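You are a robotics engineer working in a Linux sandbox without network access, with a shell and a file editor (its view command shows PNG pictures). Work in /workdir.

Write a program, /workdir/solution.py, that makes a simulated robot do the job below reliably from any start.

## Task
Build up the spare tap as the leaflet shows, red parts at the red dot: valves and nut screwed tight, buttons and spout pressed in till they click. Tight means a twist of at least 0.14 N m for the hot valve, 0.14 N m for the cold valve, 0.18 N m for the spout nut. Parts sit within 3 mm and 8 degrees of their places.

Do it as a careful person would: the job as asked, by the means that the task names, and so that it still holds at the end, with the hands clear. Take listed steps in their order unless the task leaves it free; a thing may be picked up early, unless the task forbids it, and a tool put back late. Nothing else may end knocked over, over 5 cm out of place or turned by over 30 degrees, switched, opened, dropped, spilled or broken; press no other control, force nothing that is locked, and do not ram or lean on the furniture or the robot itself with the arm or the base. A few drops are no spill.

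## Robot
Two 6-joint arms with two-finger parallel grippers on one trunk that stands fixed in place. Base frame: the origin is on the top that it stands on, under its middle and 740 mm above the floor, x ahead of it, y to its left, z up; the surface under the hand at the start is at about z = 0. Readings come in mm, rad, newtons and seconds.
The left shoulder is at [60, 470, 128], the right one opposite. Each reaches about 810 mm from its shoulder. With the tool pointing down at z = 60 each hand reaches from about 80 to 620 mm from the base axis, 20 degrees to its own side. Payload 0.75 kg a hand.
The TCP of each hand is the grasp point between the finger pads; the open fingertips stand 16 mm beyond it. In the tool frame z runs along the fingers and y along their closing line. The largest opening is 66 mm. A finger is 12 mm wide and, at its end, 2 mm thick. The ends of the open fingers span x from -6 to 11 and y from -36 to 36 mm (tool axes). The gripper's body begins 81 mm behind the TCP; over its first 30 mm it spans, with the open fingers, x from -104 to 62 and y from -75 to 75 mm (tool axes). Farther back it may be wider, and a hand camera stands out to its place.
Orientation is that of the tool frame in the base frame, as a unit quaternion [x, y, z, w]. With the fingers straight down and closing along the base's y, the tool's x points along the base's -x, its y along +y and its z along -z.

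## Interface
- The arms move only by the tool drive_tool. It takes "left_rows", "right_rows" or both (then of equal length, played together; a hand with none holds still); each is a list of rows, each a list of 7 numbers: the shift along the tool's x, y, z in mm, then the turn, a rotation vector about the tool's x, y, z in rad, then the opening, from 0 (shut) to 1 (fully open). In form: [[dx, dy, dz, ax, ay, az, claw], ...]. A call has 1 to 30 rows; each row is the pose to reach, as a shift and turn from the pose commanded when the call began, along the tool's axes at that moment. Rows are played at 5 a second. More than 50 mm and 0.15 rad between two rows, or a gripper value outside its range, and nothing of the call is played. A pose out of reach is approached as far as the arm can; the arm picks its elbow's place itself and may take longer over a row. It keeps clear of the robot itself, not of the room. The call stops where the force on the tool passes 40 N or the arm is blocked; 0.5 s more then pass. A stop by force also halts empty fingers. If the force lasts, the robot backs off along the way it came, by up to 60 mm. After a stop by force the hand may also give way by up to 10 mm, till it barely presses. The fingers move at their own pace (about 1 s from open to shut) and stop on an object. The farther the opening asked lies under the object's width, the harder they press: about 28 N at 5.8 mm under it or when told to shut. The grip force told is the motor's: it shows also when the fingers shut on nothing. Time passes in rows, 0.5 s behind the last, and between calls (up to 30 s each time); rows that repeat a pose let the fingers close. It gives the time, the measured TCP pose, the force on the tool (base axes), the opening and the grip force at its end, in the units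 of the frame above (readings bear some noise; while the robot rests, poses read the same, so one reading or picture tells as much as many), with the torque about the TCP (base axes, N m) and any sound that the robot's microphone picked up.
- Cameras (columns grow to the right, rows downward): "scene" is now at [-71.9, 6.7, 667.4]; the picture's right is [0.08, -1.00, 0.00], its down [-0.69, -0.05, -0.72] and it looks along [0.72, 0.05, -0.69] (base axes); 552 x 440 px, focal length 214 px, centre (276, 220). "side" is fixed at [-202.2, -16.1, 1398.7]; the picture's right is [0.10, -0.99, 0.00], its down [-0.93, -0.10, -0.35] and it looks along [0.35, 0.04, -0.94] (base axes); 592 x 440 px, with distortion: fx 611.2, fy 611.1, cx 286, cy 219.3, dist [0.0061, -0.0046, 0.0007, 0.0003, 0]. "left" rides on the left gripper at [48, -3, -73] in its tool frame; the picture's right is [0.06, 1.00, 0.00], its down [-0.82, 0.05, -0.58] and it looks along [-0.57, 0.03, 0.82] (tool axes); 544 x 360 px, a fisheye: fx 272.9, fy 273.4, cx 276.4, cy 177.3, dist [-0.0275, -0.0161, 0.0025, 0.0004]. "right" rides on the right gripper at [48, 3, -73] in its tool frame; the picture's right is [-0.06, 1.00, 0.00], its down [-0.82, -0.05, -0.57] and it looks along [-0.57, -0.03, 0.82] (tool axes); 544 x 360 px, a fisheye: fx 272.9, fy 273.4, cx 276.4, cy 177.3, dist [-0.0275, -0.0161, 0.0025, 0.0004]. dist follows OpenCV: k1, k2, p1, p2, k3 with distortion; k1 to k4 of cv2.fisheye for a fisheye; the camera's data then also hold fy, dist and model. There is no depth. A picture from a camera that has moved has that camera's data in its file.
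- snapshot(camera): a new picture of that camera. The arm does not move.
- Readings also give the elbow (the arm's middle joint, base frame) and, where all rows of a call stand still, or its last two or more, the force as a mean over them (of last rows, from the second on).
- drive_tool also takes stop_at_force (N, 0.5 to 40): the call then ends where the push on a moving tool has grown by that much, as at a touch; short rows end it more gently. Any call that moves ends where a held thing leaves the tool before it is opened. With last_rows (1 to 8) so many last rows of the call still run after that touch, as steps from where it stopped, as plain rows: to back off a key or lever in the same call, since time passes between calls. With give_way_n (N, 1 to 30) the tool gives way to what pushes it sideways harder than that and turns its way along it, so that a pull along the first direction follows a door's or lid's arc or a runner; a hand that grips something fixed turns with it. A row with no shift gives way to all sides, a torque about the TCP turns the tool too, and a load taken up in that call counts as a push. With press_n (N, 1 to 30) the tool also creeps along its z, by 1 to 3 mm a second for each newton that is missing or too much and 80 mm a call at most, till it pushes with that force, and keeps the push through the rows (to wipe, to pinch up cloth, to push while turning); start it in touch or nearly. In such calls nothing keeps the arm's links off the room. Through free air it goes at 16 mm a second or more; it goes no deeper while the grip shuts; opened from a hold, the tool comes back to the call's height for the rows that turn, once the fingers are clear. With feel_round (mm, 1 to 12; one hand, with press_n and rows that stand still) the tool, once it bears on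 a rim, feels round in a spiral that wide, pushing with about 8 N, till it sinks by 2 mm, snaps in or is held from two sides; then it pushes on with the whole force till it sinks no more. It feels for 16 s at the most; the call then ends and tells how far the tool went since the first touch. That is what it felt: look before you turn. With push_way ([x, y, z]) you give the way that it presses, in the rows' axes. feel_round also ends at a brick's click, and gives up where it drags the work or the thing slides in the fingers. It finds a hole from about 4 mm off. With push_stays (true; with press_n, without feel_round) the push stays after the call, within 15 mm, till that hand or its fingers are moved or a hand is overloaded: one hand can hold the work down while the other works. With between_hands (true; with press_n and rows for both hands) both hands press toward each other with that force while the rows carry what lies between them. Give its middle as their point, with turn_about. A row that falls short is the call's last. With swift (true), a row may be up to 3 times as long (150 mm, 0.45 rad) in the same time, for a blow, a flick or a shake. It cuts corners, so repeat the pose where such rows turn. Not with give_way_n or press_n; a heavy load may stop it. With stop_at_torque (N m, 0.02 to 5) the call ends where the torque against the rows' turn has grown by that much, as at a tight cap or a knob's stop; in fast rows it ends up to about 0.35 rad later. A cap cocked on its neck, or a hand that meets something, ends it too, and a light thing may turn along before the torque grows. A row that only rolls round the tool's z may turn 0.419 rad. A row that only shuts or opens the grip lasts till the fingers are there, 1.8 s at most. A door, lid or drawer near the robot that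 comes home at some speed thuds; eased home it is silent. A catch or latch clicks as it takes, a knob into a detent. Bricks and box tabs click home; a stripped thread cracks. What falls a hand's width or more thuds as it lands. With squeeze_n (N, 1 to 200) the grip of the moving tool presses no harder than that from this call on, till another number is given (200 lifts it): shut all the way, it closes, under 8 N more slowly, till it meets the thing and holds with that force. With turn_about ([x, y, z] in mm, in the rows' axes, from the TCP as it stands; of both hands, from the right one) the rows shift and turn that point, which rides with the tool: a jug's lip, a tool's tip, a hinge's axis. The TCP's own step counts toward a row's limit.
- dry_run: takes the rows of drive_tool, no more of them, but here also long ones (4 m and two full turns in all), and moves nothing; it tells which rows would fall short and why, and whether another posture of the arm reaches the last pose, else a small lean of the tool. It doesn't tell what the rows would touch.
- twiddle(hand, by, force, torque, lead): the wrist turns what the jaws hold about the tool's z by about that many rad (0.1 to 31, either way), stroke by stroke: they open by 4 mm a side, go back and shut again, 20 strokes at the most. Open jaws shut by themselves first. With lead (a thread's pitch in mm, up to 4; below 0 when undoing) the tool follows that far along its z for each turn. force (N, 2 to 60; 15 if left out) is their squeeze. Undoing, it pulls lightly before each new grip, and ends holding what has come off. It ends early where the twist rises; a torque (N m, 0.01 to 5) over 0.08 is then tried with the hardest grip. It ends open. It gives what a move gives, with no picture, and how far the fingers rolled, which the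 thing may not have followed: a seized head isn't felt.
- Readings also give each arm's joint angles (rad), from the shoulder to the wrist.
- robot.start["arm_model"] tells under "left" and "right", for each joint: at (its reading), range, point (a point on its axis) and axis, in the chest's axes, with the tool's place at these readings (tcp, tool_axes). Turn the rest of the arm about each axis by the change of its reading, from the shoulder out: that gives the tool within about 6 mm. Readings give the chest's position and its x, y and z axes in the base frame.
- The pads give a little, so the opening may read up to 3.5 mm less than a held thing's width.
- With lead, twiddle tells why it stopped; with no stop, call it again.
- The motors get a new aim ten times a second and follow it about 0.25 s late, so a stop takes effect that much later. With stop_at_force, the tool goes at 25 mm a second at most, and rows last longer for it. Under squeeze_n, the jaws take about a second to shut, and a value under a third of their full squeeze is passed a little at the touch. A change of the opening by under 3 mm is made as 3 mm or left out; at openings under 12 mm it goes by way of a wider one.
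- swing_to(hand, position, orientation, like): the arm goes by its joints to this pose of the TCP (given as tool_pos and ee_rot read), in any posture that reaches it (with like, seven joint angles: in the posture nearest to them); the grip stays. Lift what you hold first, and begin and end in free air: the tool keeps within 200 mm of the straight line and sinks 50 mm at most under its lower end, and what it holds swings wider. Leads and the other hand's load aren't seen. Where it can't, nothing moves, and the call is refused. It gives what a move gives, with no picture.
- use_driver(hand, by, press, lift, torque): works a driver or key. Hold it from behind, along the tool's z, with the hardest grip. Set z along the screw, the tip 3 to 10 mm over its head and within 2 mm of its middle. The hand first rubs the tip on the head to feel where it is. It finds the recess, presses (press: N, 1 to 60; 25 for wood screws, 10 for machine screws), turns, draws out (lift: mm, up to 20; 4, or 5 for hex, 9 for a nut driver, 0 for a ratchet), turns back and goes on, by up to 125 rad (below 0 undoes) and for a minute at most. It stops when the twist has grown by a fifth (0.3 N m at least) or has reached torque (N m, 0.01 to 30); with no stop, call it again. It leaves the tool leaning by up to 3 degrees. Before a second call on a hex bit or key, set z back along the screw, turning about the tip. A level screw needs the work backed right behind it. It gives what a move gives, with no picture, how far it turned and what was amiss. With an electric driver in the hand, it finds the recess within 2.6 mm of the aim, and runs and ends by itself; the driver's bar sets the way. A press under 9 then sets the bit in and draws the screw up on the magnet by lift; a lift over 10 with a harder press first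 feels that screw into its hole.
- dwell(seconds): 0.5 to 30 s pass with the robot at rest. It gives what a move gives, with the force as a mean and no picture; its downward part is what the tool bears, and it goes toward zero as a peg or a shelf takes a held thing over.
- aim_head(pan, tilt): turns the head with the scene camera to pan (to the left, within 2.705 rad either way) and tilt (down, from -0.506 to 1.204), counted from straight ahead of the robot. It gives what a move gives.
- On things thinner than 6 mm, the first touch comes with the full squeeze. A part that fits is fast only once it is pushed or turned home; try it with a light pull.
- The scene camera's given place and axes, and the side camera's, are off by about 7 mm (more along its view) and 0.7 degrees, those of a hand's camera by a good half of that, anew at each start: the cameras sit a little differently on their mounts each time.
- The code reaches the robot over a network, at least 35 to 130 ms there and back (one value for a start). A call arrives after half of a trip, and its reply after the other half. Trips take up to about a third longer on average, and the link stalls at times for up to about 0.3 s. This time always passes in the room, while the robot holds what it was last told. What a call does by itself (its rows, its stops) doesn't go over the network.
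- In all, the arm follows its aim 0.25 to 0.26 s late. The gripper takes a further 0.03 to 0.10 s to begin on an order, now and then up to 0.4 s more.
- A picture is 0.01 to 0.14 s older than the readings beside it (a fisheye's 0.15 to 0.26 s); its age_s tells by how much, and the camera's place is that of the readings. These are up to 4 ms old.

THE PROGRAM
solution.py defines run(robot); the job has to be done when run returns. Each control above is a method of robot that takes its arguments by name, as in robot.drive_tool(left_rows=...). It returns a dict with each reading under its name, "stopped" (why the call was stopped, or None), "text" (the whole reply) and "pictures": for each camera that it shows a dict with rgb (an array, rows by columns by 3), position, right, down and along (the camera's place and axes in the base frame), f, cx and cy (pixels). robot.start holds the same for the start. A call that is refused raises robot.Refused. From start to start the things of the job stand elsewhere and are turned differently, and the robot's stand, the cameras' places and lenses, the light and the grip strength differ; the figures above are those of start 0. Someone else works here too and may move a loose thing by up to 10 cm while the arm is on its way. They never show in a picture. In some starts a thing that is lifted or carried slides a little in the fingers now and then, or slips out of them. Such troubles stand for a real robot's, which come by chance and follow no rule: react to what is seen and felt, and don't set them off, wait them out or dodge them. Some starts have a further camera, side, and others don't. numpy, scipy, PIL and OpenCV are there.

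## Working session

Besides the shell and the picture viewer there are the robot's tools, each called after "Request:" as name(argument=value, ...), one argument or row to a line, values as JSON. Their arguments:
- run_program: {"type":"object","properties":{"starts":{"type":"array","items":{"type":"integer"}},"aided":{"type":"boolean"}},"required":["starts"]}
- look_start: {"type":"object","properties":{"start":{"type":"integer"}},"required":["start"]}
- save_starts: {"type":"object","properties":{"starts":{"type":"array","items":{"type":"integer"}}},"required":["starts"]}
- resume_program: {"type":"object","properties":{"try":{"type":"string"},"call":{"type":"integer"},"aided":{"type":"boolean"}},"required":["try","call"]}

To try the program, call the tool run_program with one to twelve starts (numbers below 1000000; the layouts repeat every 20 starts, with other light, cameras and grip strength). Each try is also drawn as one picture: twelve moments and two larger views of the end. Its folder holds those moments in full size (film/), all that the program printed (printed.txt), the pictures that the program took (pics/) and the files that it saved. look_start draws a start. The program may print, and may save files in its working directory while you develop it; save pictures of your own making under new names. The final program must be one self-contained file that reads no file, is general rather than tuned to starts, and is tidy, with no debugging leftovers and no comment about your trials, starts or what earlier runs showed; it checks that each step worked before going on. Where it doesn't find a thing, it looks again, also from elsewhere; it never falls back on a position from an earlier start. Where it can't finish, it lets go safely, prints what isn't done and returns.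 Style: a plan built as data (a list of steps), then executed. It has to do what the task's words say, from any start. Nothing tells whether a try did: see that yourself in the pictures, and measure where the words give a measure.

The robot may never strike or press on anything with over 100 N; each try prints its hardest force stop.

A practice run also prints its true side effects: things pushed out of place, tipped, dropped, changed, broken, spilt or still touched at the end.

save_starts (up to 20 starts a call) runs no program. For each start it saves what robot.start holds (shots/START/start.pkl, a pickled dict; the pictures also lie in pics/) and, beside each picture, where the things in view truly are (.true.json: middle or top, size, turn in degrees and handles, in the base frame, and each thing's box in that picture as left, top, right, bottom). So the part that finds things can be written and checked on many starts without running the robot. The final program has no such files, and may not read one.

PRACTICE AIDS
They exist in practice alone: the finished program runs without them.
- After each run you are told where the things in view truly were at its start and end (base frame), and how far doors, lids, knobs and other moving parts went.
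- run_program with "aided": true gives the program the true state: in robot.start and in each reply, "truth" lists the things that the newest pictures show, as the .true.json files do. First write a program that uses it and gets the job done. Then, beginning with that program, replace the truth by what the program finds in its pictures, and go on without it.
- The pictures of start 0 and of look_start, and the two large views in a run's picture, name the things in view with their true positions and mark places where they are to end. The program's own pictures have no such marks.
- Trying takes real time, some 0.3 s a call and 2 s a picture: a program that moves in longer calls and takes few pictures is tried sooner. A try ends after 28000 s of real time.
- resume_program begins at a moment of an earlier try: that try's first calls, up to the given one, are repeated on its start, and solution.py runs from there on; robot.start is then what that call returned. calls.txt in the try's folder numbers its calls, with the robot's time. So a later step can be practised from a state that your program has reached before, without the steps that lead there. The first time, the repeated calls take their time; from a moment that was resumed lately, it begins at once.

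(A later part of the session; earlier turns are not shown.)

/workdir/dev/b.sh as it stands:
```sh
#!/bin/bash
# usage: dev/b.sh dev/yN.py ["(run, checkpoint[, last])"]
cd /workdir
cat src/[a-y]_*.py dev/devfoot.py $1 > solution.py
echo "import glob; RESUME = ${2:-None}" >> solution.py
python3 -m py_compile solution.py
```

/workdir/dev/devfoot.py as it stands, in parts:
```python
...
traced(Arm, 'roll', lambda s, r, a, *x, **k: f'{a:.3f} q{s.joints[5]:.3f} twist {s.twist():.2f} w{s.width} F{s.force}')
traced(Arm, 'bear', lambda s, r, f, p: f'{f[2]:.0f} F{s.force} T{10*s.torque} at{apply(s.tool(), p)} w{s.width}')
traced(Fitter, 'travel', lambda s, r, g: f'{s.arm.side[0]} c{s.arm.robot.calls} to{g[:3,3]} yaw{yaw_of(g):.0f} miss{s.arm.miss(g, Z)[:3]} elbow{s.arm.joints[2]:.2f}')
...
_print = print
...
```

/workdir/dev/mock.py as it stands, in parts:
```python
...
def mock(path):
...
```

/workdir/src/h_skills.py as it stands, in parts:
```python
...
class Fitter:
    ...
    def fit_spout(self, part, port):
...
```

```bash
cd /workdir && sed -n 275,380p src/h_skills.py; cat src/y_plan.py; cat dev/y1.py
```

```text
    def best_grip(self, arm, part, grips, onward=()):
        """The grip with which the arm best takes the part and holds it at some further places, and its cost."""
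        def cost(grip):
            tools = [part.place @ pose(share * grip.approach) @ grip.tool for share in (0, 0.5, 1, 1.5)]
            tools += [place @ pose(share * grip.approach) @ grip.tool for place in onward for share in (0, 1)]
            opening = min(grip.hold.width + grip.spare, FULL_OPENING)
            return grip.cost + room.awkwardness(tools, opening) + 200 * room.snags(tools[0], grip.hold.width, opening) ** 0.5

        room = self.room(arm, but=part)
        return min(((grip, cost(grip)) for grip in grips), key=lambda choice: choice[1], default=(None, np.inf))

    def close_on(self, part, grip, within=1.0):
        """Brings the open fingers from near by to their grip, and shuts them."""
        arm = self.arm
        self.hold = hold = grip.hold
        pads = np.array([hold.offset, 0, TIP - 4])
        if np.linalg.norm(arm.miss(part.place @ grip.tool, pads)[:3]) > 5:
            arm.move(part.place @ pose(8 * unit(grip.approach)) @ grip.tool, part.place @ grip.tool, pace=8)
            self.watch(part, FAINT_MATCH)
        arm.trim(part.place @ grip.tool, pads, within, leeway=1.0)
        arm.jaws(0, squeeze_n=hold.squeeze)
        if abs(arm.width - hold.width) > 3:
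            raise Lost(f"the fingers closed to {arm.width:.0f} mm, not on the {part.kind}")

    def take(self, part, choice):
        cost, arm, grip = choice
        if cost == np.inf:
            raise Lost(f"no hand gets at the {part.kind}")
        self.use(arm)
        arm.opening = min(grip.hold.width + grip.spare, FULL_OPENING)
        self.travel(part.place @ pose(grip.approach) @ grip.tool)
        part.doubt = part.loosened(rough_doubt(part.kind) / 1.5)
        self.watch(part, FAINT_MATCH + 0.02)
        self.close_on(part, grip)

    def lift(self, part):
        """Looks where the closing fingers have put the part, and raises it, slowly at first."""
        part.doubt = part.loosened(spread([1, 1, 0.1], [0.5, 0.5, 3]))
        self.bench.look(self.arm)
        part.home, part.placed = part.place, False
        for arm in self.bench.arms.values():
            arm.clicked = False
        part.hand_to(self.arm)
        part.place[:3, 3] -= Y * apply(part.place, HOLDS[part.kind].tip * Z)[1]
        heights = (2, 4, 6, 9, 14, 50 if part.kind == "spout" else 30)
        self.arm.move(*[raised(self.arm.tool(), height) for height in heights], pace=10)
        self.watch_load(part)

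    def choose_hand(self, part, grips, port=None, onward=()):
        """The cost, the arm and the grip for the easiest way to take the part and, given a port, to put it in."""
        choices = []
        for arm in self.bench.arms.values():
            grip, cost = self.best_grip(arm, part, grips, onward)
            later = self.best_spot(arm, part, port, inverse(grip.tool))[1] if cost < np.inf and port is not None else 0
            choices.append((cost + later + 5 * (arm is not self.arm), cost if later < np.inf else later, arm, grip))
        return min(choices, key=lambda choice: choice[0])[1:]

    def fetch(self, part, port):
        """Picks the part up, ready to be put in. One that lies badly is first stood on a free spot."""
        for _ in range(6):
            choice = usual = self.choose_hand(part, carrying_grips(part), port)
            if usual[0] > CRAMPED:
                choice = min(usual, self.choose_hand(part, turning_grips(part)), key=lambda choice: choice[0])
            self.take(part, choice)
            self.lift(part)
            if choice is usual:
                return
            self.put_down(part, self.free_spot(part, port))
            part.home, part.lost = laid_down(part, part.place), True
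            self.find_again(part, port)
        raise Lost(f"the {part.kind} doesn't come to stand")

    def free_spot(self, part, port):
        """A roomy place near its port for the held part. There it stands as upright as the hand can lean or,
        if it would topple, it lies with its top toward the arm, which then leans further to take it."""
        def cost(tool):
            place = tool @ part.place
            stands = tilt_of(place) < (0.25 if part.kind == "valve" else 0.62)
            lying = 1 + abs(tilt_of(place) - 1.6) + angle_between(place[:3, 2], arm.shoulder() - place[:3, 3]) / 4
            return room.awkwardness([tool, raised(tool, 60)], arm.width + 9) + 400 * (tilt_of(place) if stands else lying)

        def drawback(spot):
            handy = any(other.reaches(spot) and other.reaches(self.spot(port, 60)[:3, 3]) for other in self.bench.arms.values())
            return np.hypot(spot[0] + 60, spot[1] - 2 * port) + max(55 - room.tree.query(spot + 15 * Z)[0], 0) ** 2 - 800 * handy

        arm, room = self.arm, self.room()
        spots = sorted((drawback(spot), *spot) for spot in TILES * [0.8, 0.7, 0] if arm.reaches(spot))
        turns = [rot(yaw * Z) @ rot(lean * Y) @ DOWN for yaw in YAWS[::2] for lean in np.radians(np.arange(-56, 57, 7))]
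        choices = []
        for extra, *spot in spots[:5]:
            for turn in turns:
                tool = pose(spot - turn @ apply(part.place, part.middle), turn)
                tool = raised(tool, 0.7 - room.lowest(tool))
                choices.append((extra + cost(tool), tool @ part.place))
        return min(choices, key=lambda choice: choice[0])[1]

    def put_down(self, part, place):
        self.travel(raised(place, 40) @ inverse(part.place))
        self.watch_load(part)
        self.arm.move(*[raised(place, height) @ inverse(part.place) for height in (6, 3, 0)], pace=8)
        self.let_go(part, 50 * Z)

    def let_go(self, part, away):
        """Opens the fingers a little and draws them away by this step."""
        if part.holder:
            part.hand_to(None)


# ---------------------------------------------------------------------------
# The plan
# ---------------------------------------------------------------------------

HOT, MIDDLE, COLD = 1, 0, -1  # the ports, counted toward the red dot
ATTEMPTS = 7
Step = namedtuple("Step", "text skill kind port colour", defaults=(None,))
PLAN = [
    Step("jumper into the hot port", Fitter.lay_in, "jumper", HOT),
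    Step("jumper into the cold port", Fitter.lay_in, "jumper", COLD),
    Step("washer onto the cold port", Fitter.lay_ring, "washer", COLD),
    Step("washer onto the hot port", Fitter.lay_ring, "washer", HOT),
    Step("hot valve screwed tight", Fitter.screw_in, "valve", HOT, "red"),
    Step("cold valve screwed tight", Fitter.screw_in, "valve", COLD, "blue"),
    Step("seal onto the middle port", Fitter.lay_ring, "seal", MIDDLE),
    Step("spout nut screwed tight", Fitter.screw_in, "nut", MIDDLE),
    Step("shroud over the cold valve", Fitter.lay_in, "shroud", COLD),
    Step("shroud over the hot valve", Fitter.lay_in, "shroud", HOT),
    Step("cross head onto the hot valve", Fitter.lay_in, "head", HOT),
    Step("cross head onto the cold valve", Fitter.lay_in, "head", COLD),
    Step("blue button pressed in", Fitter.press_button, "button", COLD, "blue"),
    Step("red button pressed in", Fitter.press_button, "button", HOT, "red"),
    Step("spout pressed in", Fitter.fit_spout, "spout", MIDDLE),
]


def carry_out(fitter, step, part, port):
    """Tries a step till it has worked."""
    setback = None
    for _ in range(ATTEMPTS):
        try:
            if setback:
                fitter.recover(part, port, isinstance(setback, Lost))
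            return step.skill(fitter, part, port)
        except (Setback, fitter.bench.robot.Refused) as error:
            print(f"{step.text}: {error}")
            setback = error
    raise setback


def run(robot):
    fitter, waiting = None, list(PLAN)
    try:
        fitter = Fitter(robot)
        spare = [Thing(step.kind, colour=step.colour) for step in PLAN]
        hot_port = fitter.survey(spare)
        for step in PLAN:
            port = step.port * hot_port
            part = min((part for part in spare if (part.kind, part.colour) == (step.kind, step.colour)),
                       key=lambda part: abs(part.place[1, 3] - port))
            spare.remove(part)
            carry_out(fitter, step, part, port)
            waiting.remove(step)
    except (Setback, robot.Refused) as error:
        print(f"Giving up: {error}")
    try:
        if fitter:
            fitter.withdraw(after_setback=bool(waiting))
    except (Setback, robot.Refused) as error:
        print(f"The hands aren't clear: {error}")
    print("Not done: " + "; ".join(step.text for step in waiting) if waiting else "The tap is built.")
def steps(f, spare, hot, first=0, last=99, part=None):
    b = f.bench; _rec = Fitter.recover; count = [0]
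    def recover(self, p, port, lost):
        count[0] += 1; checkpoint(f, f'{n}_{count[0]}', spare, hot, p); _rec(self, p, port, lost)
    Fitter.recover = recover
    for n, step in list(enumerate(PLAN))[first:last]:
        port = step.port * hot
        if part is None:
            checkpoint(f, n, spare, hot)
            part = min((p for p in spare if (p.kind, p.colour) == (step.kind, step.colour)), key=lambda p: abs(p.place[1, 3] - port)); spare.remove(part)
        else:
            def once(f, part, port, skill=step.skill, todo=[1]):
                if todo: todo.pop(); raise Lost('resumed')
                return skill(f, part, port)
            step = step._replace(skill=once)
        say('STEP', n, step.text); FOCUS[0] = part
        carry_out(f, step, part, port); part = None
    checkpoint(f, last, spare, hot); f.withdraw(False); print('done', NL[0], 'looks')
def experiment(robot):
    if RESUME:
        f, spare, hot, part = restore(robot, glob.glob(f'/workdir/runs/{RESUME[0]}*')[0] + f'/ck_{RESUME[1]}.pkl'); FOCUS[0] = part
        return steps(f, spare, hot, int(str(RESUME[1]).split('_')[0]), *(RESUME[2:] or [99]), part=part)
    for t in robot.start.get('truth', []):
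        if t['name'] == 'mixer body': ORIGIN[0] = np.array([t['centre'][0] - 37, t['centre'][1], 24.])
    f = Fitter(Rec(robot)); spare = [Thing(step.kind, colour=step.colour) for step in PLAN]
    hot = f.survey(spare); say('SURVEY', hot, [(t.kind, t.place[:3, 3]) for t in spare])
    steps(f, spare, hot, 0, LAST)
LAST = 99
```

```bash
cd /workdir && cat src/d_arm.py src/f_room.py; cat dev/mock.py
```

```text
# ---------------------------------------------------------------------------
# The arms
# ---------------------------------------------------------------------------

DOWN = np.diag([-1.0, 1.0, -1.0])
FULL_OPENING = 66.0
JOINTS = [0, 1, 3, 4, 5, 6]
LEAST_ELBOW, LEAST_WRIST = 0.45, 0.2  # rad; a straighter arm is hard to steer
SAG = 1e-6 * np.array([0, 39, 28, 45, 64, 0])  # rad that a joint sags for each mm of the tool's lever
FRICTION_LAG = 0.0027  # rad that a sliding joint without a load trails its aim
STIFFNESS = np.array([100, 250, 220, 40, 40, 8.5])  # N m / rad


class Setback(Exception):
    """A step didn't go as it should."""


class Lost(Setback):
    """A part isn't where it was thought to be."""


class Linkage:
    """An arm's kinematics in the base frame."""

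    def __init__(self, model, chest):
        self.rest = np.array(model["at"])[JOINTS]
        self.limits = np.array(model["range"])[JOINTS]
        self.axes = unit(np.array(model["axis"])[JOINTS])
        self.points = np.array(model["point"])[JOINTS] + chest
        tool_axes = Rotation.from_matrix(np.array(model["tool_axes"]).T).as_matrix()
        self.tool = pose(np.array(model["tcp"]) + chest, tool_axes)
        self.waist_way, self.roll_way = np.sign(self.axes[0] @ Z), np.sign(self.axes[5] @ tool_axes[:, 2])

    def forward(self, joints):
        """The tool's pose, and its step for each joint's turn."""
        link, axes, points = np.eye(4), [], []
        for axis, point, angle in zip(self.axes, self.points, joints - self.rest):
            axes.append(link[:3, :3] @ axis)
            points.append(apply(link, point))
            link = link @ nudge(np.r_[0, 0, 0, axis * angle], point)
        tool = link @ self.tool
        return tool, np.hstack([np.cross(axes, tool[:3, 3] - np.array(points)), axes]).T

    def solve(self, goal, joints):
        """The joint angles near the given ones that put the tool at a pose; None if there are none."""
        for _ in range(30):
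            tool, rates = self.forward(joints)
            miss = step_to(tool, goal)
            if abs(miss[:3]).max() < 0.01 and abs(miss[3:]).max() < 1e-4:
                return joints
            change = np.linalg.lstsq(rates, miss, rcond=None)[0]
            joints = joints + change / max(1, abs(change).max() / 0.3)
        return None

    def allows(self, joints, margin=0.05):
        return joints is not None and ((joints > self.limits[:, 0] + margin) & (joints < self.limits[:, 1] - margin)).all()


class Calibration:
    """A Kalman filter for where the hands truly are in the board's frame.

    Its state is a correction to the base's pose and, for each arm, the offsets of its joints,
    the sag of three of them, and a remainder that holds only near the present posture.
    """

    REMAINDER = spread([1.0, 1.0, 0.6], 0.12)

    def __init__(self, base, doubt):
        self.base, self.arms = base, []
        self.state = np.zeros(36)
        self.doubt = np.zeros((36, 36))
        self.doubt[:6, :6] = doubt
        for first in (6, 21):
            self.doubt[first:first + 9, first:first + 9] = np.diag(np.radians([1.3] * 6 + [0.4] * 3) ** 2)
            self.doubt[first + 9:first + 15, first + 9:first + 15] = self.REMAINDER

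    def stand(self, state=None):
        """The base's pose in the board's frame."""
        return nudge((self.state if state is None else state)[:6], np.zeros(3)) @ self.base

    def bend(self, arm, joints, state):
        own = state[arm.slots]
        load = arm.linkage.forward(joints)[1][2] / 400
        return own[:6] + np.r_[0, own[6] * load[1], own[7] * load[2], 0, own[8] * load[4], 0]

    def tool(self, arm, joints, state=None):
        state = self.state if state is None else state
        bent = arm.linkage.forward(joints + self.bend(arm, joints, state))[0]
        return self.stand(state) @ stepped(bent, state[arm.slots][9:])

    def joints_for(self, arm, goal, joints):
        goal = stepped(inverse(self.stand()) @ goal, -self.state[arm.slots][9:])
        bent = arm.linkage.solve(goal, joints + self.bend(arm, joints, self.state))
        return None if bent is None else bent - self.bend(arm, bent, self.state)

    def camera_rates(self, arm):
        """The camera's step for a change in each part of the state."""
        eye = self.tool(arm, arm.joints) @ arm.mount
        rates = np.zeros((6, len(self.state)))
        for slot in [*range(6), *arm.slots]:
            state = self.state + 1e-4 * (np.arange(len(self.state)) == slot)
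            rates[:, slot] = step_to(eye, self.tool(arm, arm.joints, state) @ arm.mount) / 1e-4
        return rates

    def travel(self, arm, distance):
        keep, slots = np.exp(-distance / 200), arm.slots[9:]
        self.state[slots] *= keep
        self.doubt[slots] *= keep
        self.doubt[:, slots] *= keep
        self.doubt[np.ix_(slots, slots)] += (1 - keep ** 2) * self.REMAINDER + spread(0.1, 0.04)

    def learn(self, rates, step, remaining):
        """Takes in a picture, which moved the camera by step and left it with the covariance remaining."""
        before = rates @ self.doubt @ rates.T
        gain = self.doubt @ rates.T @ np.linalg.inv(before)
        self.state = self.state + gain @ step
        self.doubt = self.doubt - gain @ (before - remaining) @ gain.T


class Arm:
    """An arm's readings and moves. Its poses are the true ones, in the board's frame."""

    def __init__(self, robot, side, calibration):
        self.robot, self.side, self.calibration = robot, side, calibration
        self.leftward, first = (1, 6) if side == "left" else (-1, 21)
        self.slots = first + np.arange(15)
        calibration.arms.append(self)
        self.linkage = Linkage(robot.start["arm_model"][side], np.array(robot.start["chest position"]))
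        self.joints = None
        self.read(robot.start)
        self.aim = self.joints
        self.droop = np.zeros(6)
        self.adrift = True
        self.clicked = False
        self.opening = self.width
        self.mount = self.find_mount(Picture(robot.start["pictures"][side]))

    def find_mount(self, picture):
        """The camera's pose on the hand, from where it sees the open fingers."""
        told = picture.eye = inverse(self.linkage.forward(self.joints)[0]) @ picture.eye
        doubt, rows = spread(4.5, 0.3), finger_edges(self.width)
        tips = rows[rows[:, 0, 2] > -25]
        picture.eye = stepped(told, -search([(picture, tips)], told[:3, 3], spread(4.5, 0.01)))
        plain = 0.5 * picture.smooth @ COLOUR_AXES.T / np.float32(np.percentile(picture.smooth, 70))
        for widths in ((4, 2.5), (2.5, 1.5), (1, 0.8)):
            edges = Edges([(picture, rows[picture.inside(picture.pixels(rows[:, 0]))])], 10, plain)
            step, _ = settle(edges, -edges.rates(picture.eye[:3, 3]), np.linalg.inv(doubt), step_to(picture.eye, told), widths)
            picture.eye = stepped(picture.eye, step)
        return picture.eye

    def read(self, reply):
        told = pose(reply[f"{self.side}_tool_pos"], Rotation.from_quat(reply[f"{self.side}_ee_rot"]).as_matrix())
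        rough = np.array(reply[f"{self.side}_joint angles"])[JOINTS]
        joints = self.linkage.solve(told, rough)
        joints = rough if joints is None else joints
        if self.joints is not None:
            self.calibration.travel(self, abs(joints - self.joints) @ [400, 300, 300, 150, 150, 60])
        self.joints = joints
        self.width = reply[f"{self.side}_grip_width"]
        self.force = np.array(reply[f"{self.side}_ft_force"])
        self.torque = np.array(reply[f"{self.side}_ft_torque"])
        return reply

    def tool(self):
        return self.calibration.tool(self, self.joints)

    def shoulder(self):
        return apply(self.calibration.stand(), self.linkage.points[1])

    def posture(self, goal):
        """The joint angles for a pose, with the wrist bent as at the start; None if it is out of easy reach."""
        joints, shoulder = self.linkage.rest.copy(), self.shoulder()
        ahead = self.calibration.tool(self, joints)[:3, 3] - shoulder
        joints[0] += self.linkage.waist_way * wrap(heading(goal[:3, 3] - shoulder) - heading(ahead))
        across = (inverse(self.calibration.tool(self, joints)) @ goal)[:3, 1]
        joints[5] += self.linkage.roll_way * (heading(across) - np.pi / 2)
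        joints = self.calibration.joints_for(self, goal, joints)
        if joints is not None:
            joints[5] = wrap(joints[5])
        easy = self.linkage.allows(joints) and joints[2] > LEAST_ELBOW and abs(joints[4]) > LEAST_WRIST
        return joints if easy else None

    def reaches(self, spot):
        return self.posture(pose(spot + 80 * Z, DOWN)) is not None

    def path(self, goals, pace=35, joints=None):
        """Joint angles along straight lines through the goals, pace mm apart; None if the arm can't follow."""
        joints = self.joints if joints is None else joints
        start, found = self.calibration.tool(self, joints), []
        for goal in goals:
            step = step_to(start, goal)
            count = int(np.ceil(max(np.linalg.norm(step[:3]) / pace, np.linalg.norm(step[3:]) / 0.12, 1)))
            for share in np.arange(1, count + 1) / count:
                joints = self.calibration.joints_for(self, stepped(start, share * step), joints)
                if not self.linkage.allows(joints, 0.01):
                    return None
                found.append(joints)
            start = goal
        return found

    def sweep(self, start, end, shift=45, turn=0.14):
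        """Joint angles that run evenly from one posture to another, in steps that fit into rows."""
        rates = self.linkage.forward((start + end) / 2)[1] @ (end - start)
        count = int(np.ceil(max(np.linalg.norm(rates[:3]) / shift, np.linalg.norm(rates[3:]) / turn, 1)))
        return list(np.linspace(start, end, count + 1)[1:])

    def send(self, rows, aim, **options):
        rows = [[*map(float, row), min(self.opening / FULL_OPENING, 1.0)] for row in rows]
        reply = self.read(self.robot.drive_tool(**{f"{self.side}_rows": rows}, **options))
        self.aim = aim
        for arm in self.calibration.arms if reply["stopped"] else ():
            arm.aim, arm.adrift = arm.joints, True
        self.clicked |= any(sound in str(reply.get("heard")) for sound in ("click", "snap"))
        return reply

    def play(self, aims, **options):
        """Sends the joints' aims as rows."""
        aims = [aim for start, end in zip([self.aim, *aims], aims) for aim in self.sweep(start, end)]
        for first in range(0, len(aims), 30):
            back = inverse(self.linkage.forward(self.aim)[0])
            moves = [back @ self.linkage.forward(aim)[0] for aim in aims[first:first + 30]]
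            rows = [np.r_[move[:3, 3], rotvec(move)] for move in moves]
            stopped = self.send(rows, aims[first:first + 30][-1], **options)["stopped"]
            if stopped:
                raise Setback(f"the {self.side} arm stopped: {stopped}")

    def anchor(self):
        """At the start and after a stop the robot's aim isn't known exactly; a swing on the spot sets it anew."""
        self.adrift, self.droop = False, np.zeros(6)
        self.aim = self.aim_for(self.joints)
        tool = self.linkage.forward(self.aim)[0]
        self.read(self.robot.swing_to(
            hand=self.side, position=tool[:3, 3].tolist(), like=np.insert(self.aim, 2, 0).tolist(),
            orientation=Rotation.from_matrix(tool[:3, :3]).as_quat().tolist()))

    def aim_for(self, joints, way=0):
        """The aim that drags the joints to these angles against their friction, each in its way; 0 lets it rest."""
        sag = SAG * self.linkage.forward(joints)[1][2]
        return joints + self.droop + sag + way * (FRICTION_LAG + abs(sag) / 2)

    def follow(self, path, ease=(0.3, 0.1, 0, 0)):
        """Follows joint angles in free air, and learns from what is missing at the end."""
        if self.adrift:
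            self.anchor()
        aims, reached = [], self.joints
        for joints in path:
            change = (joints - reached) * (abs(joints - reached) > 0.0007)
            reached = reached + change
            aims.append(self.aim_for(reached, np.sign(change)))
        self.play(aims[:-1] + [aims[-1] - share * change for share in ease])
        if np.linalg.norm(self.force) < 7:
            self.droop = 0.9 * self.droop + 0.25 * (change != 0) * np.clip(reached - self.joints, -0.01, 0.01)

    def move(self, *goals, pace=35):
        path = self.path(goals, pace)
        if path is None:
            raise Setback(f"the {self.side} arm can't reach that far")
        self.follow(path)

    def miss(self, goal, point):
        """The step that a point of the tool's frame still has to make for the tool to be at the goal."""
        return step_to(self.tool() @ pose(point), goal @ pose(point))

    def rates(self, point):
        """The step that a point of the tool's frame makes for each joint's turn."""
        tool, rates = self.linkage.forward(self.joints)
        rates[:3] += np.cross(rates[3:].T, tool[:3, :3] @ point).T
        return turning(self.calibration.stand()) @ rates

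    def peck(self, step, point, rise=14):
        """Lifts the tool and sets it down again with its aim moved by a step. The joints trail alike each time."""
        ways = np.linalg.inv(self.rates(point))
        base = self.aim + ways @ step
        self.play([base + ways[:, 2] * rise * share for share in (0.6, 1, 1, 0.65, 0.35, 0.15, 0, 0)])

    def bear(self, force, point, start):
        """Moves the aim toward where a point of the tool's frame bears just this force, given in the base's axes.
        About the vertical, the tool doesn't give way but turns back toward a pose."""
        tool, rates = self.linkage.forward(self.joints)
        lever = tool[:3, :3] @ point / 1000
        missing = np.r_[(force - self.force) / 1000, np.cross(lever, force) - self.torque]
        missing[5] = -14 * self.miss(start, point)[5]
        self.play([self.aim - 0.6 * missing @ rates / STIFFNESS] * 2)

    def roll(self, angle, sink=0.0, rate=0.4, **options):
        """Turns the tool about its z axis and sinks along it. Tells whether something stopped it."""
        count = int(np.ceil(abs(angle) / rate + 1e-6))
        rows = [np.array([0, 0, sink, 0, 0, angle]) * min(row / count, 1) for row in range(1, count + 2)]
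        aim = self.linkage.forward(self.aim)[0] @ pose(sink * Z, rot(angle * Z))
        aim = self.linkage.solve(aim, self.aim + self.linkage.roll_way * angle * np.eye(6)[5])
        return self.send(rows, aim, **options)["stopped"]

    def nod(self, miss, point):
        """Makes up a miss by way of a tilt about the point: joints that slide stop better than joints that stick start."""
        rates = self.rates(point)
        tilt = np.r_[0, 0, 0, 0.04 * (rates[3:, 3] + rates[3:, 4])]
        tilted, goal = (self.joints + np.linalg.solve(rates, step) for step in (miss - tilt, miss))
        self.follow([tilted, goal], ease=(1, 0.6, 0.3, 0.1, 0, 0))

    def trim(self, goal, point, within, leeway):
        """Brings a point of the tool's frame as near to its goal as asked, sideways and in height; later, half as near."""
        for slack in np.linspace(1, 2, 12):
            miss = self.miss(goal, point)
            if np.hypot(*miss[:2]) < slack * within and abs(miss[2]) < slack * leeway and np.linalg.norm(miss[3:]) < 0.025:
                return
            self.nod(miss, point)
        raise Setback(f"something is in the {self.side} hand's way")

    def jaws(self, opening, **options):
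        """Takes the strain off the joints, so that a jolt doesn't move them, and then works the fingers."""
        self.play([self.aim_for(self.joints)])
        self.opening = float(np.clip(opening, 0, FULL_OPENING))
        self.send(np.zeros((3, 6)), self.aim, **options)

    def release(self, opening):
        """Takes the strain off the joints and opens the fingers."""
        self.opening = min(opening, FULL_OPENING)
        self.play([self.aim_for(self.joints)] * 3)

    def rolled(self):
        """The wrist's turn about the tool's z from the middle of its range."""
        return self.linkage.roll_way * self.joints[5]

    def twist(self):
        """The torque with which the wrist turns on, in N m."""
        return -self.torque @ self.linkage.forward(self.joints)[0][:3, 2]


# ---------------------------------------------------------------------------
# Room to move in
# ---------------------------------------------------------------------------

TIP = 15.8  # the fingertips' place along the tool's z
PALM = [box(-24, 24, -77, 77, -101, -77), box(-122, 15, -27, 27, -140, -88),
        box(15, 63, -12, 12, -93, -68), box(-42, 42, -42, 42, -225, -133)]
FINGER = Block([(x, y, TIP) for x in (-3, 9.5) for y in (0, 2.5)]
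               + [(x, y, z) for x in (-30, 30) for y in (4, 33) for z in (-42, -77)])
ROOMY = 15.0  # mm of gap that leave nothing to wish for
CROSSING = 85.0  # mm over the board at which fingertips and loads cross it


def hand_gaps(points, opening):
    """How far points of the tool's frame are from each block of the palm and, last, from the fingers."""
    beside = np.c_[points[:, 0], abs(points[:, 1]) - opening / 2, points[:, 2]]
    return np.array([block.gaps(points) for block in PALM] + [FINGER.gaps(beside)])


def fingertips(opening):
    return np.array([(x, side * (opening / 2 + 2), TIP) for x in (-3, 9.5) for side in (1, -1)])


class Room:
    """What a hand and its load have to keep clear of: the things, the board, and the leaflet's place behind it."""

    def __init__(self, things, arm, but=None):
        clouds = [apply(thing.place, thing.skin) for thing in things if not thing.holder and thing is not but]
        self.points, self.firsts = np.concatenate(clouds), np.cumsum([0] + [len(cloud) for cloud in clouds[:-1]])
        self.tree = cKDTree(self.points)
        self.arm = arm
        self.ends = np.concatenate([fingertips(0), *(apply(thing.place, thing.skin) for thing in things if thing.holder is arm)])

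    def gaps(self, tool, opening):
        gaps = hand_gaps(apply(inverse(tool), self.points), opening)
        x, _, z = apply(tool, np.concatenate([block.corners for block in PALM])).T
        load = self.tree.query(apply(tool, self.ends), distance_upper_bound=ROOMY)[0].min()
        return np.r_[z.min(), (160 + 0.3 * z - x).min(), np.minimum.reduceat(gaps, self.firsts, axis=1).ravel(), load]

    def crowding(self, tool, opening):
        """A cost for little room. The fingers and the load are watched, and need less of it."""
        palm, watched = np.split(self.gaps(tool, opening), [-1 - len(self.firsts)])
        return (np.maximum(np.r_[ROOMY - palm, 4 - watched], 0) ** 2).sum() if palm.min() > 1 else np.inf

    def snags(self, tool, width, opening):
        """How many points of things the fingers meet as they close."""
        points = apply(inverse(tool), self.points)
        return (hand_gaps(points, np.clip(2 * abs(points[:, 1]), width, opening))[-1] < 0.7).sum()

    def awkwardness(self, tools, opening):
        """A cost for working at these poses: little room, a leaning hand, a stretched arm or a twisted wrist."""
        postures = [self.arm.posture(tool) for tool in tools]
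        if any(joints is None for joints in postures) or (abs(np.diff(postures, axis=0)) > 1.5).any():
            return np.inf
        return (max(self.crowding(tool, opening) for tool in tools) + 100 * angle_between(tools[0][:3, 2], -Z)
                + max(4 * joints[5] ** 2 + 40 * max(1.4 - joints[2], 0) ** 2 for joints in postures))

    def lowest(self, tool):
        return apply(tool, self.ends)[:, 2].min()

    def above(self, tool, height):
        """The pose straight above where the lowest point has this height, or as near to that as the arm reaches."""
        rise = max(height - self.lowest(tool), 0)
        while rise > 0 and self.arm.posture(raised(tool, rise)) is None:
            rise -= 8
        return raised(tool, max(rise, 0))

    def route(self, goal, opening, pace):
        """Joint angles that lead up, across and down to the goal, as low as there is room; None if there is none."""
        arm, start, routes = self.arm, self.arm.tool(), []
        least = min(self.gaps(start, opening).min(), self.gaps(goal, opening).min(), ROOMY) - 2
        for height in np.arange(CROSSING, 300, 25):
            rising, top = arm.path([self.above(start, height)], pace), arm.posture(self.above(goal, height))
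            sinking = None if top is None else arm.path([goal], pace, top)
            if rising and sinking:
                path = rising + arm.sweep(rising[-1], top, 1.2 * pace, 0.13) + sinking
                routes.append((min(self.gaps(arm.calibration.tool(arm, joints), opening).min() for joints in path), path))
                if routes[-1][0] > least:
                    break
        gap, path = max(routes, key=lambda route: route[0], default=(-np.inf, None))
        return path if gap >= min(least, 4) else None
"""kinematic stand-in for the robot: exercises the planning code"""
from lib import *
import lib
def mock(path):
    st=pickle.load(open(path,'rb'))
    class R(Fake):
        def __init__(s): s.start=st['start']
    f,spare,hot,part=restore(R(),path); lib.RECS.clear(); b=f.bench; b.robot.log=[(0,0,{'left_gripper_force':0,'right_gripper_force':0})]; b.robot.truth=None
    def send(a,rows,aim,**o):
        a.aim=aim; a.joints=aim-a.droop-SAG*a.linkage.forward(aim)[1][2]; a.width=a.opening or f.hold.width; b.robot.calls+=1; a.force=np.zeros(3)
        return {'stopped':None}
    def look(s,arm,picture=None):
        for t in s.things: t.match=0.3
    Arm.send=send; Arm.anchor=lambda a:setattr(a,'adrift',False); Bench.look=look; Fitter.watch_load=lambda s,p:None
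    Arm.twist=lambda a:0.6*(a.opening==0); Arm.bear=lambda a,*x:setattr(a,'clicked',True); lib.FRICTION_LAG=0; lib.SAG*=0
    for a in b.arms.values(): a.droop*=0
    if os.environ.get('SHIFT'): b.calibration.base[:2,3]-=eval(os.environ['SHIFT'])
    return f,spare,hot
if __name__=='__main__':
    f,spare,hot=mock(f'/workdir/runs/060_start{sys.argv[1]}/ck_0.pkl'); t0=time.time()
    for step in PLAN:
        port=step.port*hot; part=min((p for p in spare if (p.kind,p.colour)==(step.kind,step.colour)),key=lambda p:abs(p.place[1,3]-port)); spare.remove(part)
        lib.LOG.clear(); step.skill(f,part,port); lib._print(*[l.split()[1]+l.split()[2][0] for l in lib.LOG if 'choose' in l],end=' ')
    f.withdraw(False); lib._print('ok')
```

```bash
cd /workdir && export OMP_NUM_THREADS=1 OPENBLAS_NUM_THREADS=1 && sed -i "s/traced(Arm, 'bear', lambda s, r, f, p: /traced(Arm, 'bear', lambda s, r, f, p, *a: /" dev/devfoot.py && cat dev/lib.py && cat dev/m3.py && cd dev && cat > m5.py <<'E'
from mock import *
for run in sys.argv[1:]:
    f,spare,hot=mock(glob.glob(f'/workdir/runs/{run}*')[0]+'/ck_14.pkl'); lib.LOG.clear()
    try: f.fit_spout(spare[0],0); r='ok'
    except Setback as e: r=e
    lib._print(run, r, [l.strip() for l in lib.LOG if 'choose' in l])
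E
python3 m5.py 066_start50 066_start54 066_start51 066_start12 066_start48
```

```text
import glob,pickle,sys,os,time
_src=''.join(open(f).read() for f in sorted(glob.glob('/workdir/src/[a-y]_*.py')))+open('/workdir/dev/devfoot.py').read()
open('/tmp/_all.py','w').write(_src)
exec(compile(_src,'/tmp/_all.py','exec'))
Bench.look=_look
class Fake:
    Refused=Exception
    def __init__(s,n=0): s.start=pickle.load(open(f'/workdir/shots/{n}/start.pkl','rb'))
_B=[]
def loadlook(f,when='after'):
    r=pickle.load(open(f,'rb')); shot=dict(r['shot']); shot['rgb']=cv2.imdecode(shot['rgb'],1); c=Picture(shot)
    if not _B: _B.append(Bench(Fake()))
    b=copy.copy(_B[0]); b.calibration=copy.copy(b.calibration); b.arms={k:copy.copy(a) for k,a in b.arms.items()}
    for a in b.arms.values(): a.calibration=b.calibration
    set_state(b,r[when]); a=b.arms[r['side']]; c.eye=r['eye'] if when=='after' else a.tool()@a.mount; c.name=f.split('/')[-1][:-4]+' '+r['side']; c.rec=r; c.fingers=[(finger_shape(a.width),inverse(a.mount))]
    return b,a,c
def loadsnap(f):
    r=pickle.load(open(f,'rb')); h=list(r['pictures'])[0]; c=Picture(r['pictures'][h]); c.truth=r.get('truth'); c.state=r.get('state'); c.hand=h; c.name=f.split('/')[-1][:-4]
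    c.told=c.eye.copy()
    return c
def toolpose(st,h): return pose(st[h+'_tool_pos'],Rotation.from_quat(st[h+'_ee_rot']).as_matrix())
def draw(c,rowsets,S=2,crop=None,flip=True,label=None,gamma=0.8):
    rgb=(255*(c.rgb/255.)**gamma).astype(np.uint8)
    im=cv2.resize(rgb,None,fx=S,fy=S,interpolation=cv2.INTER_CUBIC)
    cols=[(0,255,0),(255,0,255),(0,255,255),(255,255,0)]
    for k,rows in enumerate(rowsets):
        P=rows[:,0] if rows.ndim==3 else rows
        for u in (c.pixels(P)+0.5)*S-0.5:
            if abs(u).max()<5000: cv2.circle(im,tuple(np.round(u*8).astype(int)),7 if S>2 else 4,cols[k%4],-1,cv2.LINE_AA,3)
    if crop: im=im[int(crop[1]*S):int(crop[3]*S),int(crop[0]*S):int(crop[2]*S)]
    im=np.ascontiguousarray(im[::-1,::-1] if flip else im)
    cv2.putText(im,label or getattr(c,'name',''),(3,14),0,0.45,(255,255,0),1,cv2.LINE_AA)
    return im
def overlay(b,a,c,**kw):
    s=Sighting.__new__(Sighting); s.arm,s.picture,s.places=a,c,{t:t.place for t in b.things}; o=s.outlines(b.things); e=[np.zeros((0,3,3))]
    return draw(c,[np.concatenate(e+[r for t,r in o.items() if not t.holder]),np.concatenate(e+[r for t,r in o.items() if t.holder])],**kw)
def sheet(ims,cols,out='/workdir/v/a.png'):
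    h=max(i.shape[0] for i in ims); w=max(i.shape[1] for i in ims)
    W=np.zeros((h*((len(ims)+cols-1)//cols),w*cols,3),np.uint8)
    for k,i in enumerate(ims): W[k//cols*h:k//cols*h+i.shape[0],k%cols*w:k%cols*w+i.shape[1]]=i
    cv2.imwrite(out,W[...,::-1])

def viewof(f):
    b,a,c=loadlook(f); return b,c
from mock import *
rng=np.random.default_rng(int(sys.argv[2]))
for kind in sys.argv[3:]:
  out=[]
  for k in range(int(os.environ.get('N',3))):
    f,spare,hot=mock(f'/workdir/runs/060_start{sys.argv[1]}/ck_0.pkl'); n=[s.kind for s in PLAN].index(kind); part=spare[n]; f.bench.things.remove(part)
    for step,p in zip(PLAN[:n],spare): p.place=f.spot(step.port*hot,FITS[p.kind].seat)
    while 1:
        pl=pose([rng.uniform(-125,125),rng.uniform(-250,250),50],Rotation.random(random_state=rng).as_matrix())
        for _ in range(5): pl=laid_down(part,pl)
        if tilt_of(pl)>0.5 and f.room().tree.query(apply(pl,part.skin))[0].min()>4 and (abs(pl[1,3])>110 or abs(pl[0,3]-10)>40): break
    part.place=pl; f.bench.things.append(part); lib.LOG.clear(); t0=time.time()
    for _ in range(4):
        try: f.fetch(part,PLAN[n].port*hot); e='ok'; break
        except Setback as x:
            e=str(x)[-22:]
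            if 'edge' not in e: break
            part.place=pose(part.place[:3,3]*[1,1,0]) if tilt_of(part.place)<0.7 else laid_down(part,part.place)
    lib._print(kind,pl[:2,3].round(),f'{np.degrees(tilt_of(pl)):.0f}:',*[' '.join(l.split()[1:])+';' for l in lib.LOG if ('choose' in l or 'free_spot' in l) and 'inf' not in l],e,f'{time.time()-t0:.0f}s')
066_start50 ok ['choose_hand 40 right lean20 spare20 own0', 'choose_hand 76 left lean23 spare50 own0', 'choose_hand 137 left lean78 spare20 own0']
066_start54 ok ['choose_hand 38 right lean20 spare20 own0', 'choose_hand 37 left lean0 spare50 own0', 'choose_hand 137 left lean78 spare20 own0']
066_start51 ok ['choose_hand 37 right lean20 spare20 own0', 'choose_hand 39 left lean0 spare50 own0', 'choose_hand 137 left lean78 spare20 own0']
066_start12 ok ['choose_hand 39 right lean20 spare20 own0', 'choose_hand 71 left lean23 spare50 own0', 'choose_hand 137 left lean78 spare20 own0']
066_start48 ok ['choose_hand 41 right lean20 spare20 own0', 'choose_hand inf left lean0 spare50 own0', 'choose_hand 72 left lean23 spare50 own0', 'choose_hand 27 right lean0 spare50 own0', 'choose_hand 137 right lean78 spare20 own0']
```

```bash
cd /workdir && export OMP_NUM_THREADS=1 OPENBLAS_NUM_THREADS=1 && (cd dev && python3 mock.py 31) && dev/b.sh dev/y1.py
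```

```text
0l 0r 2r 2l 0l 0r 2l 4l 66r 0l 2l 5r 0r 0l 38r 40l 137l ok
```

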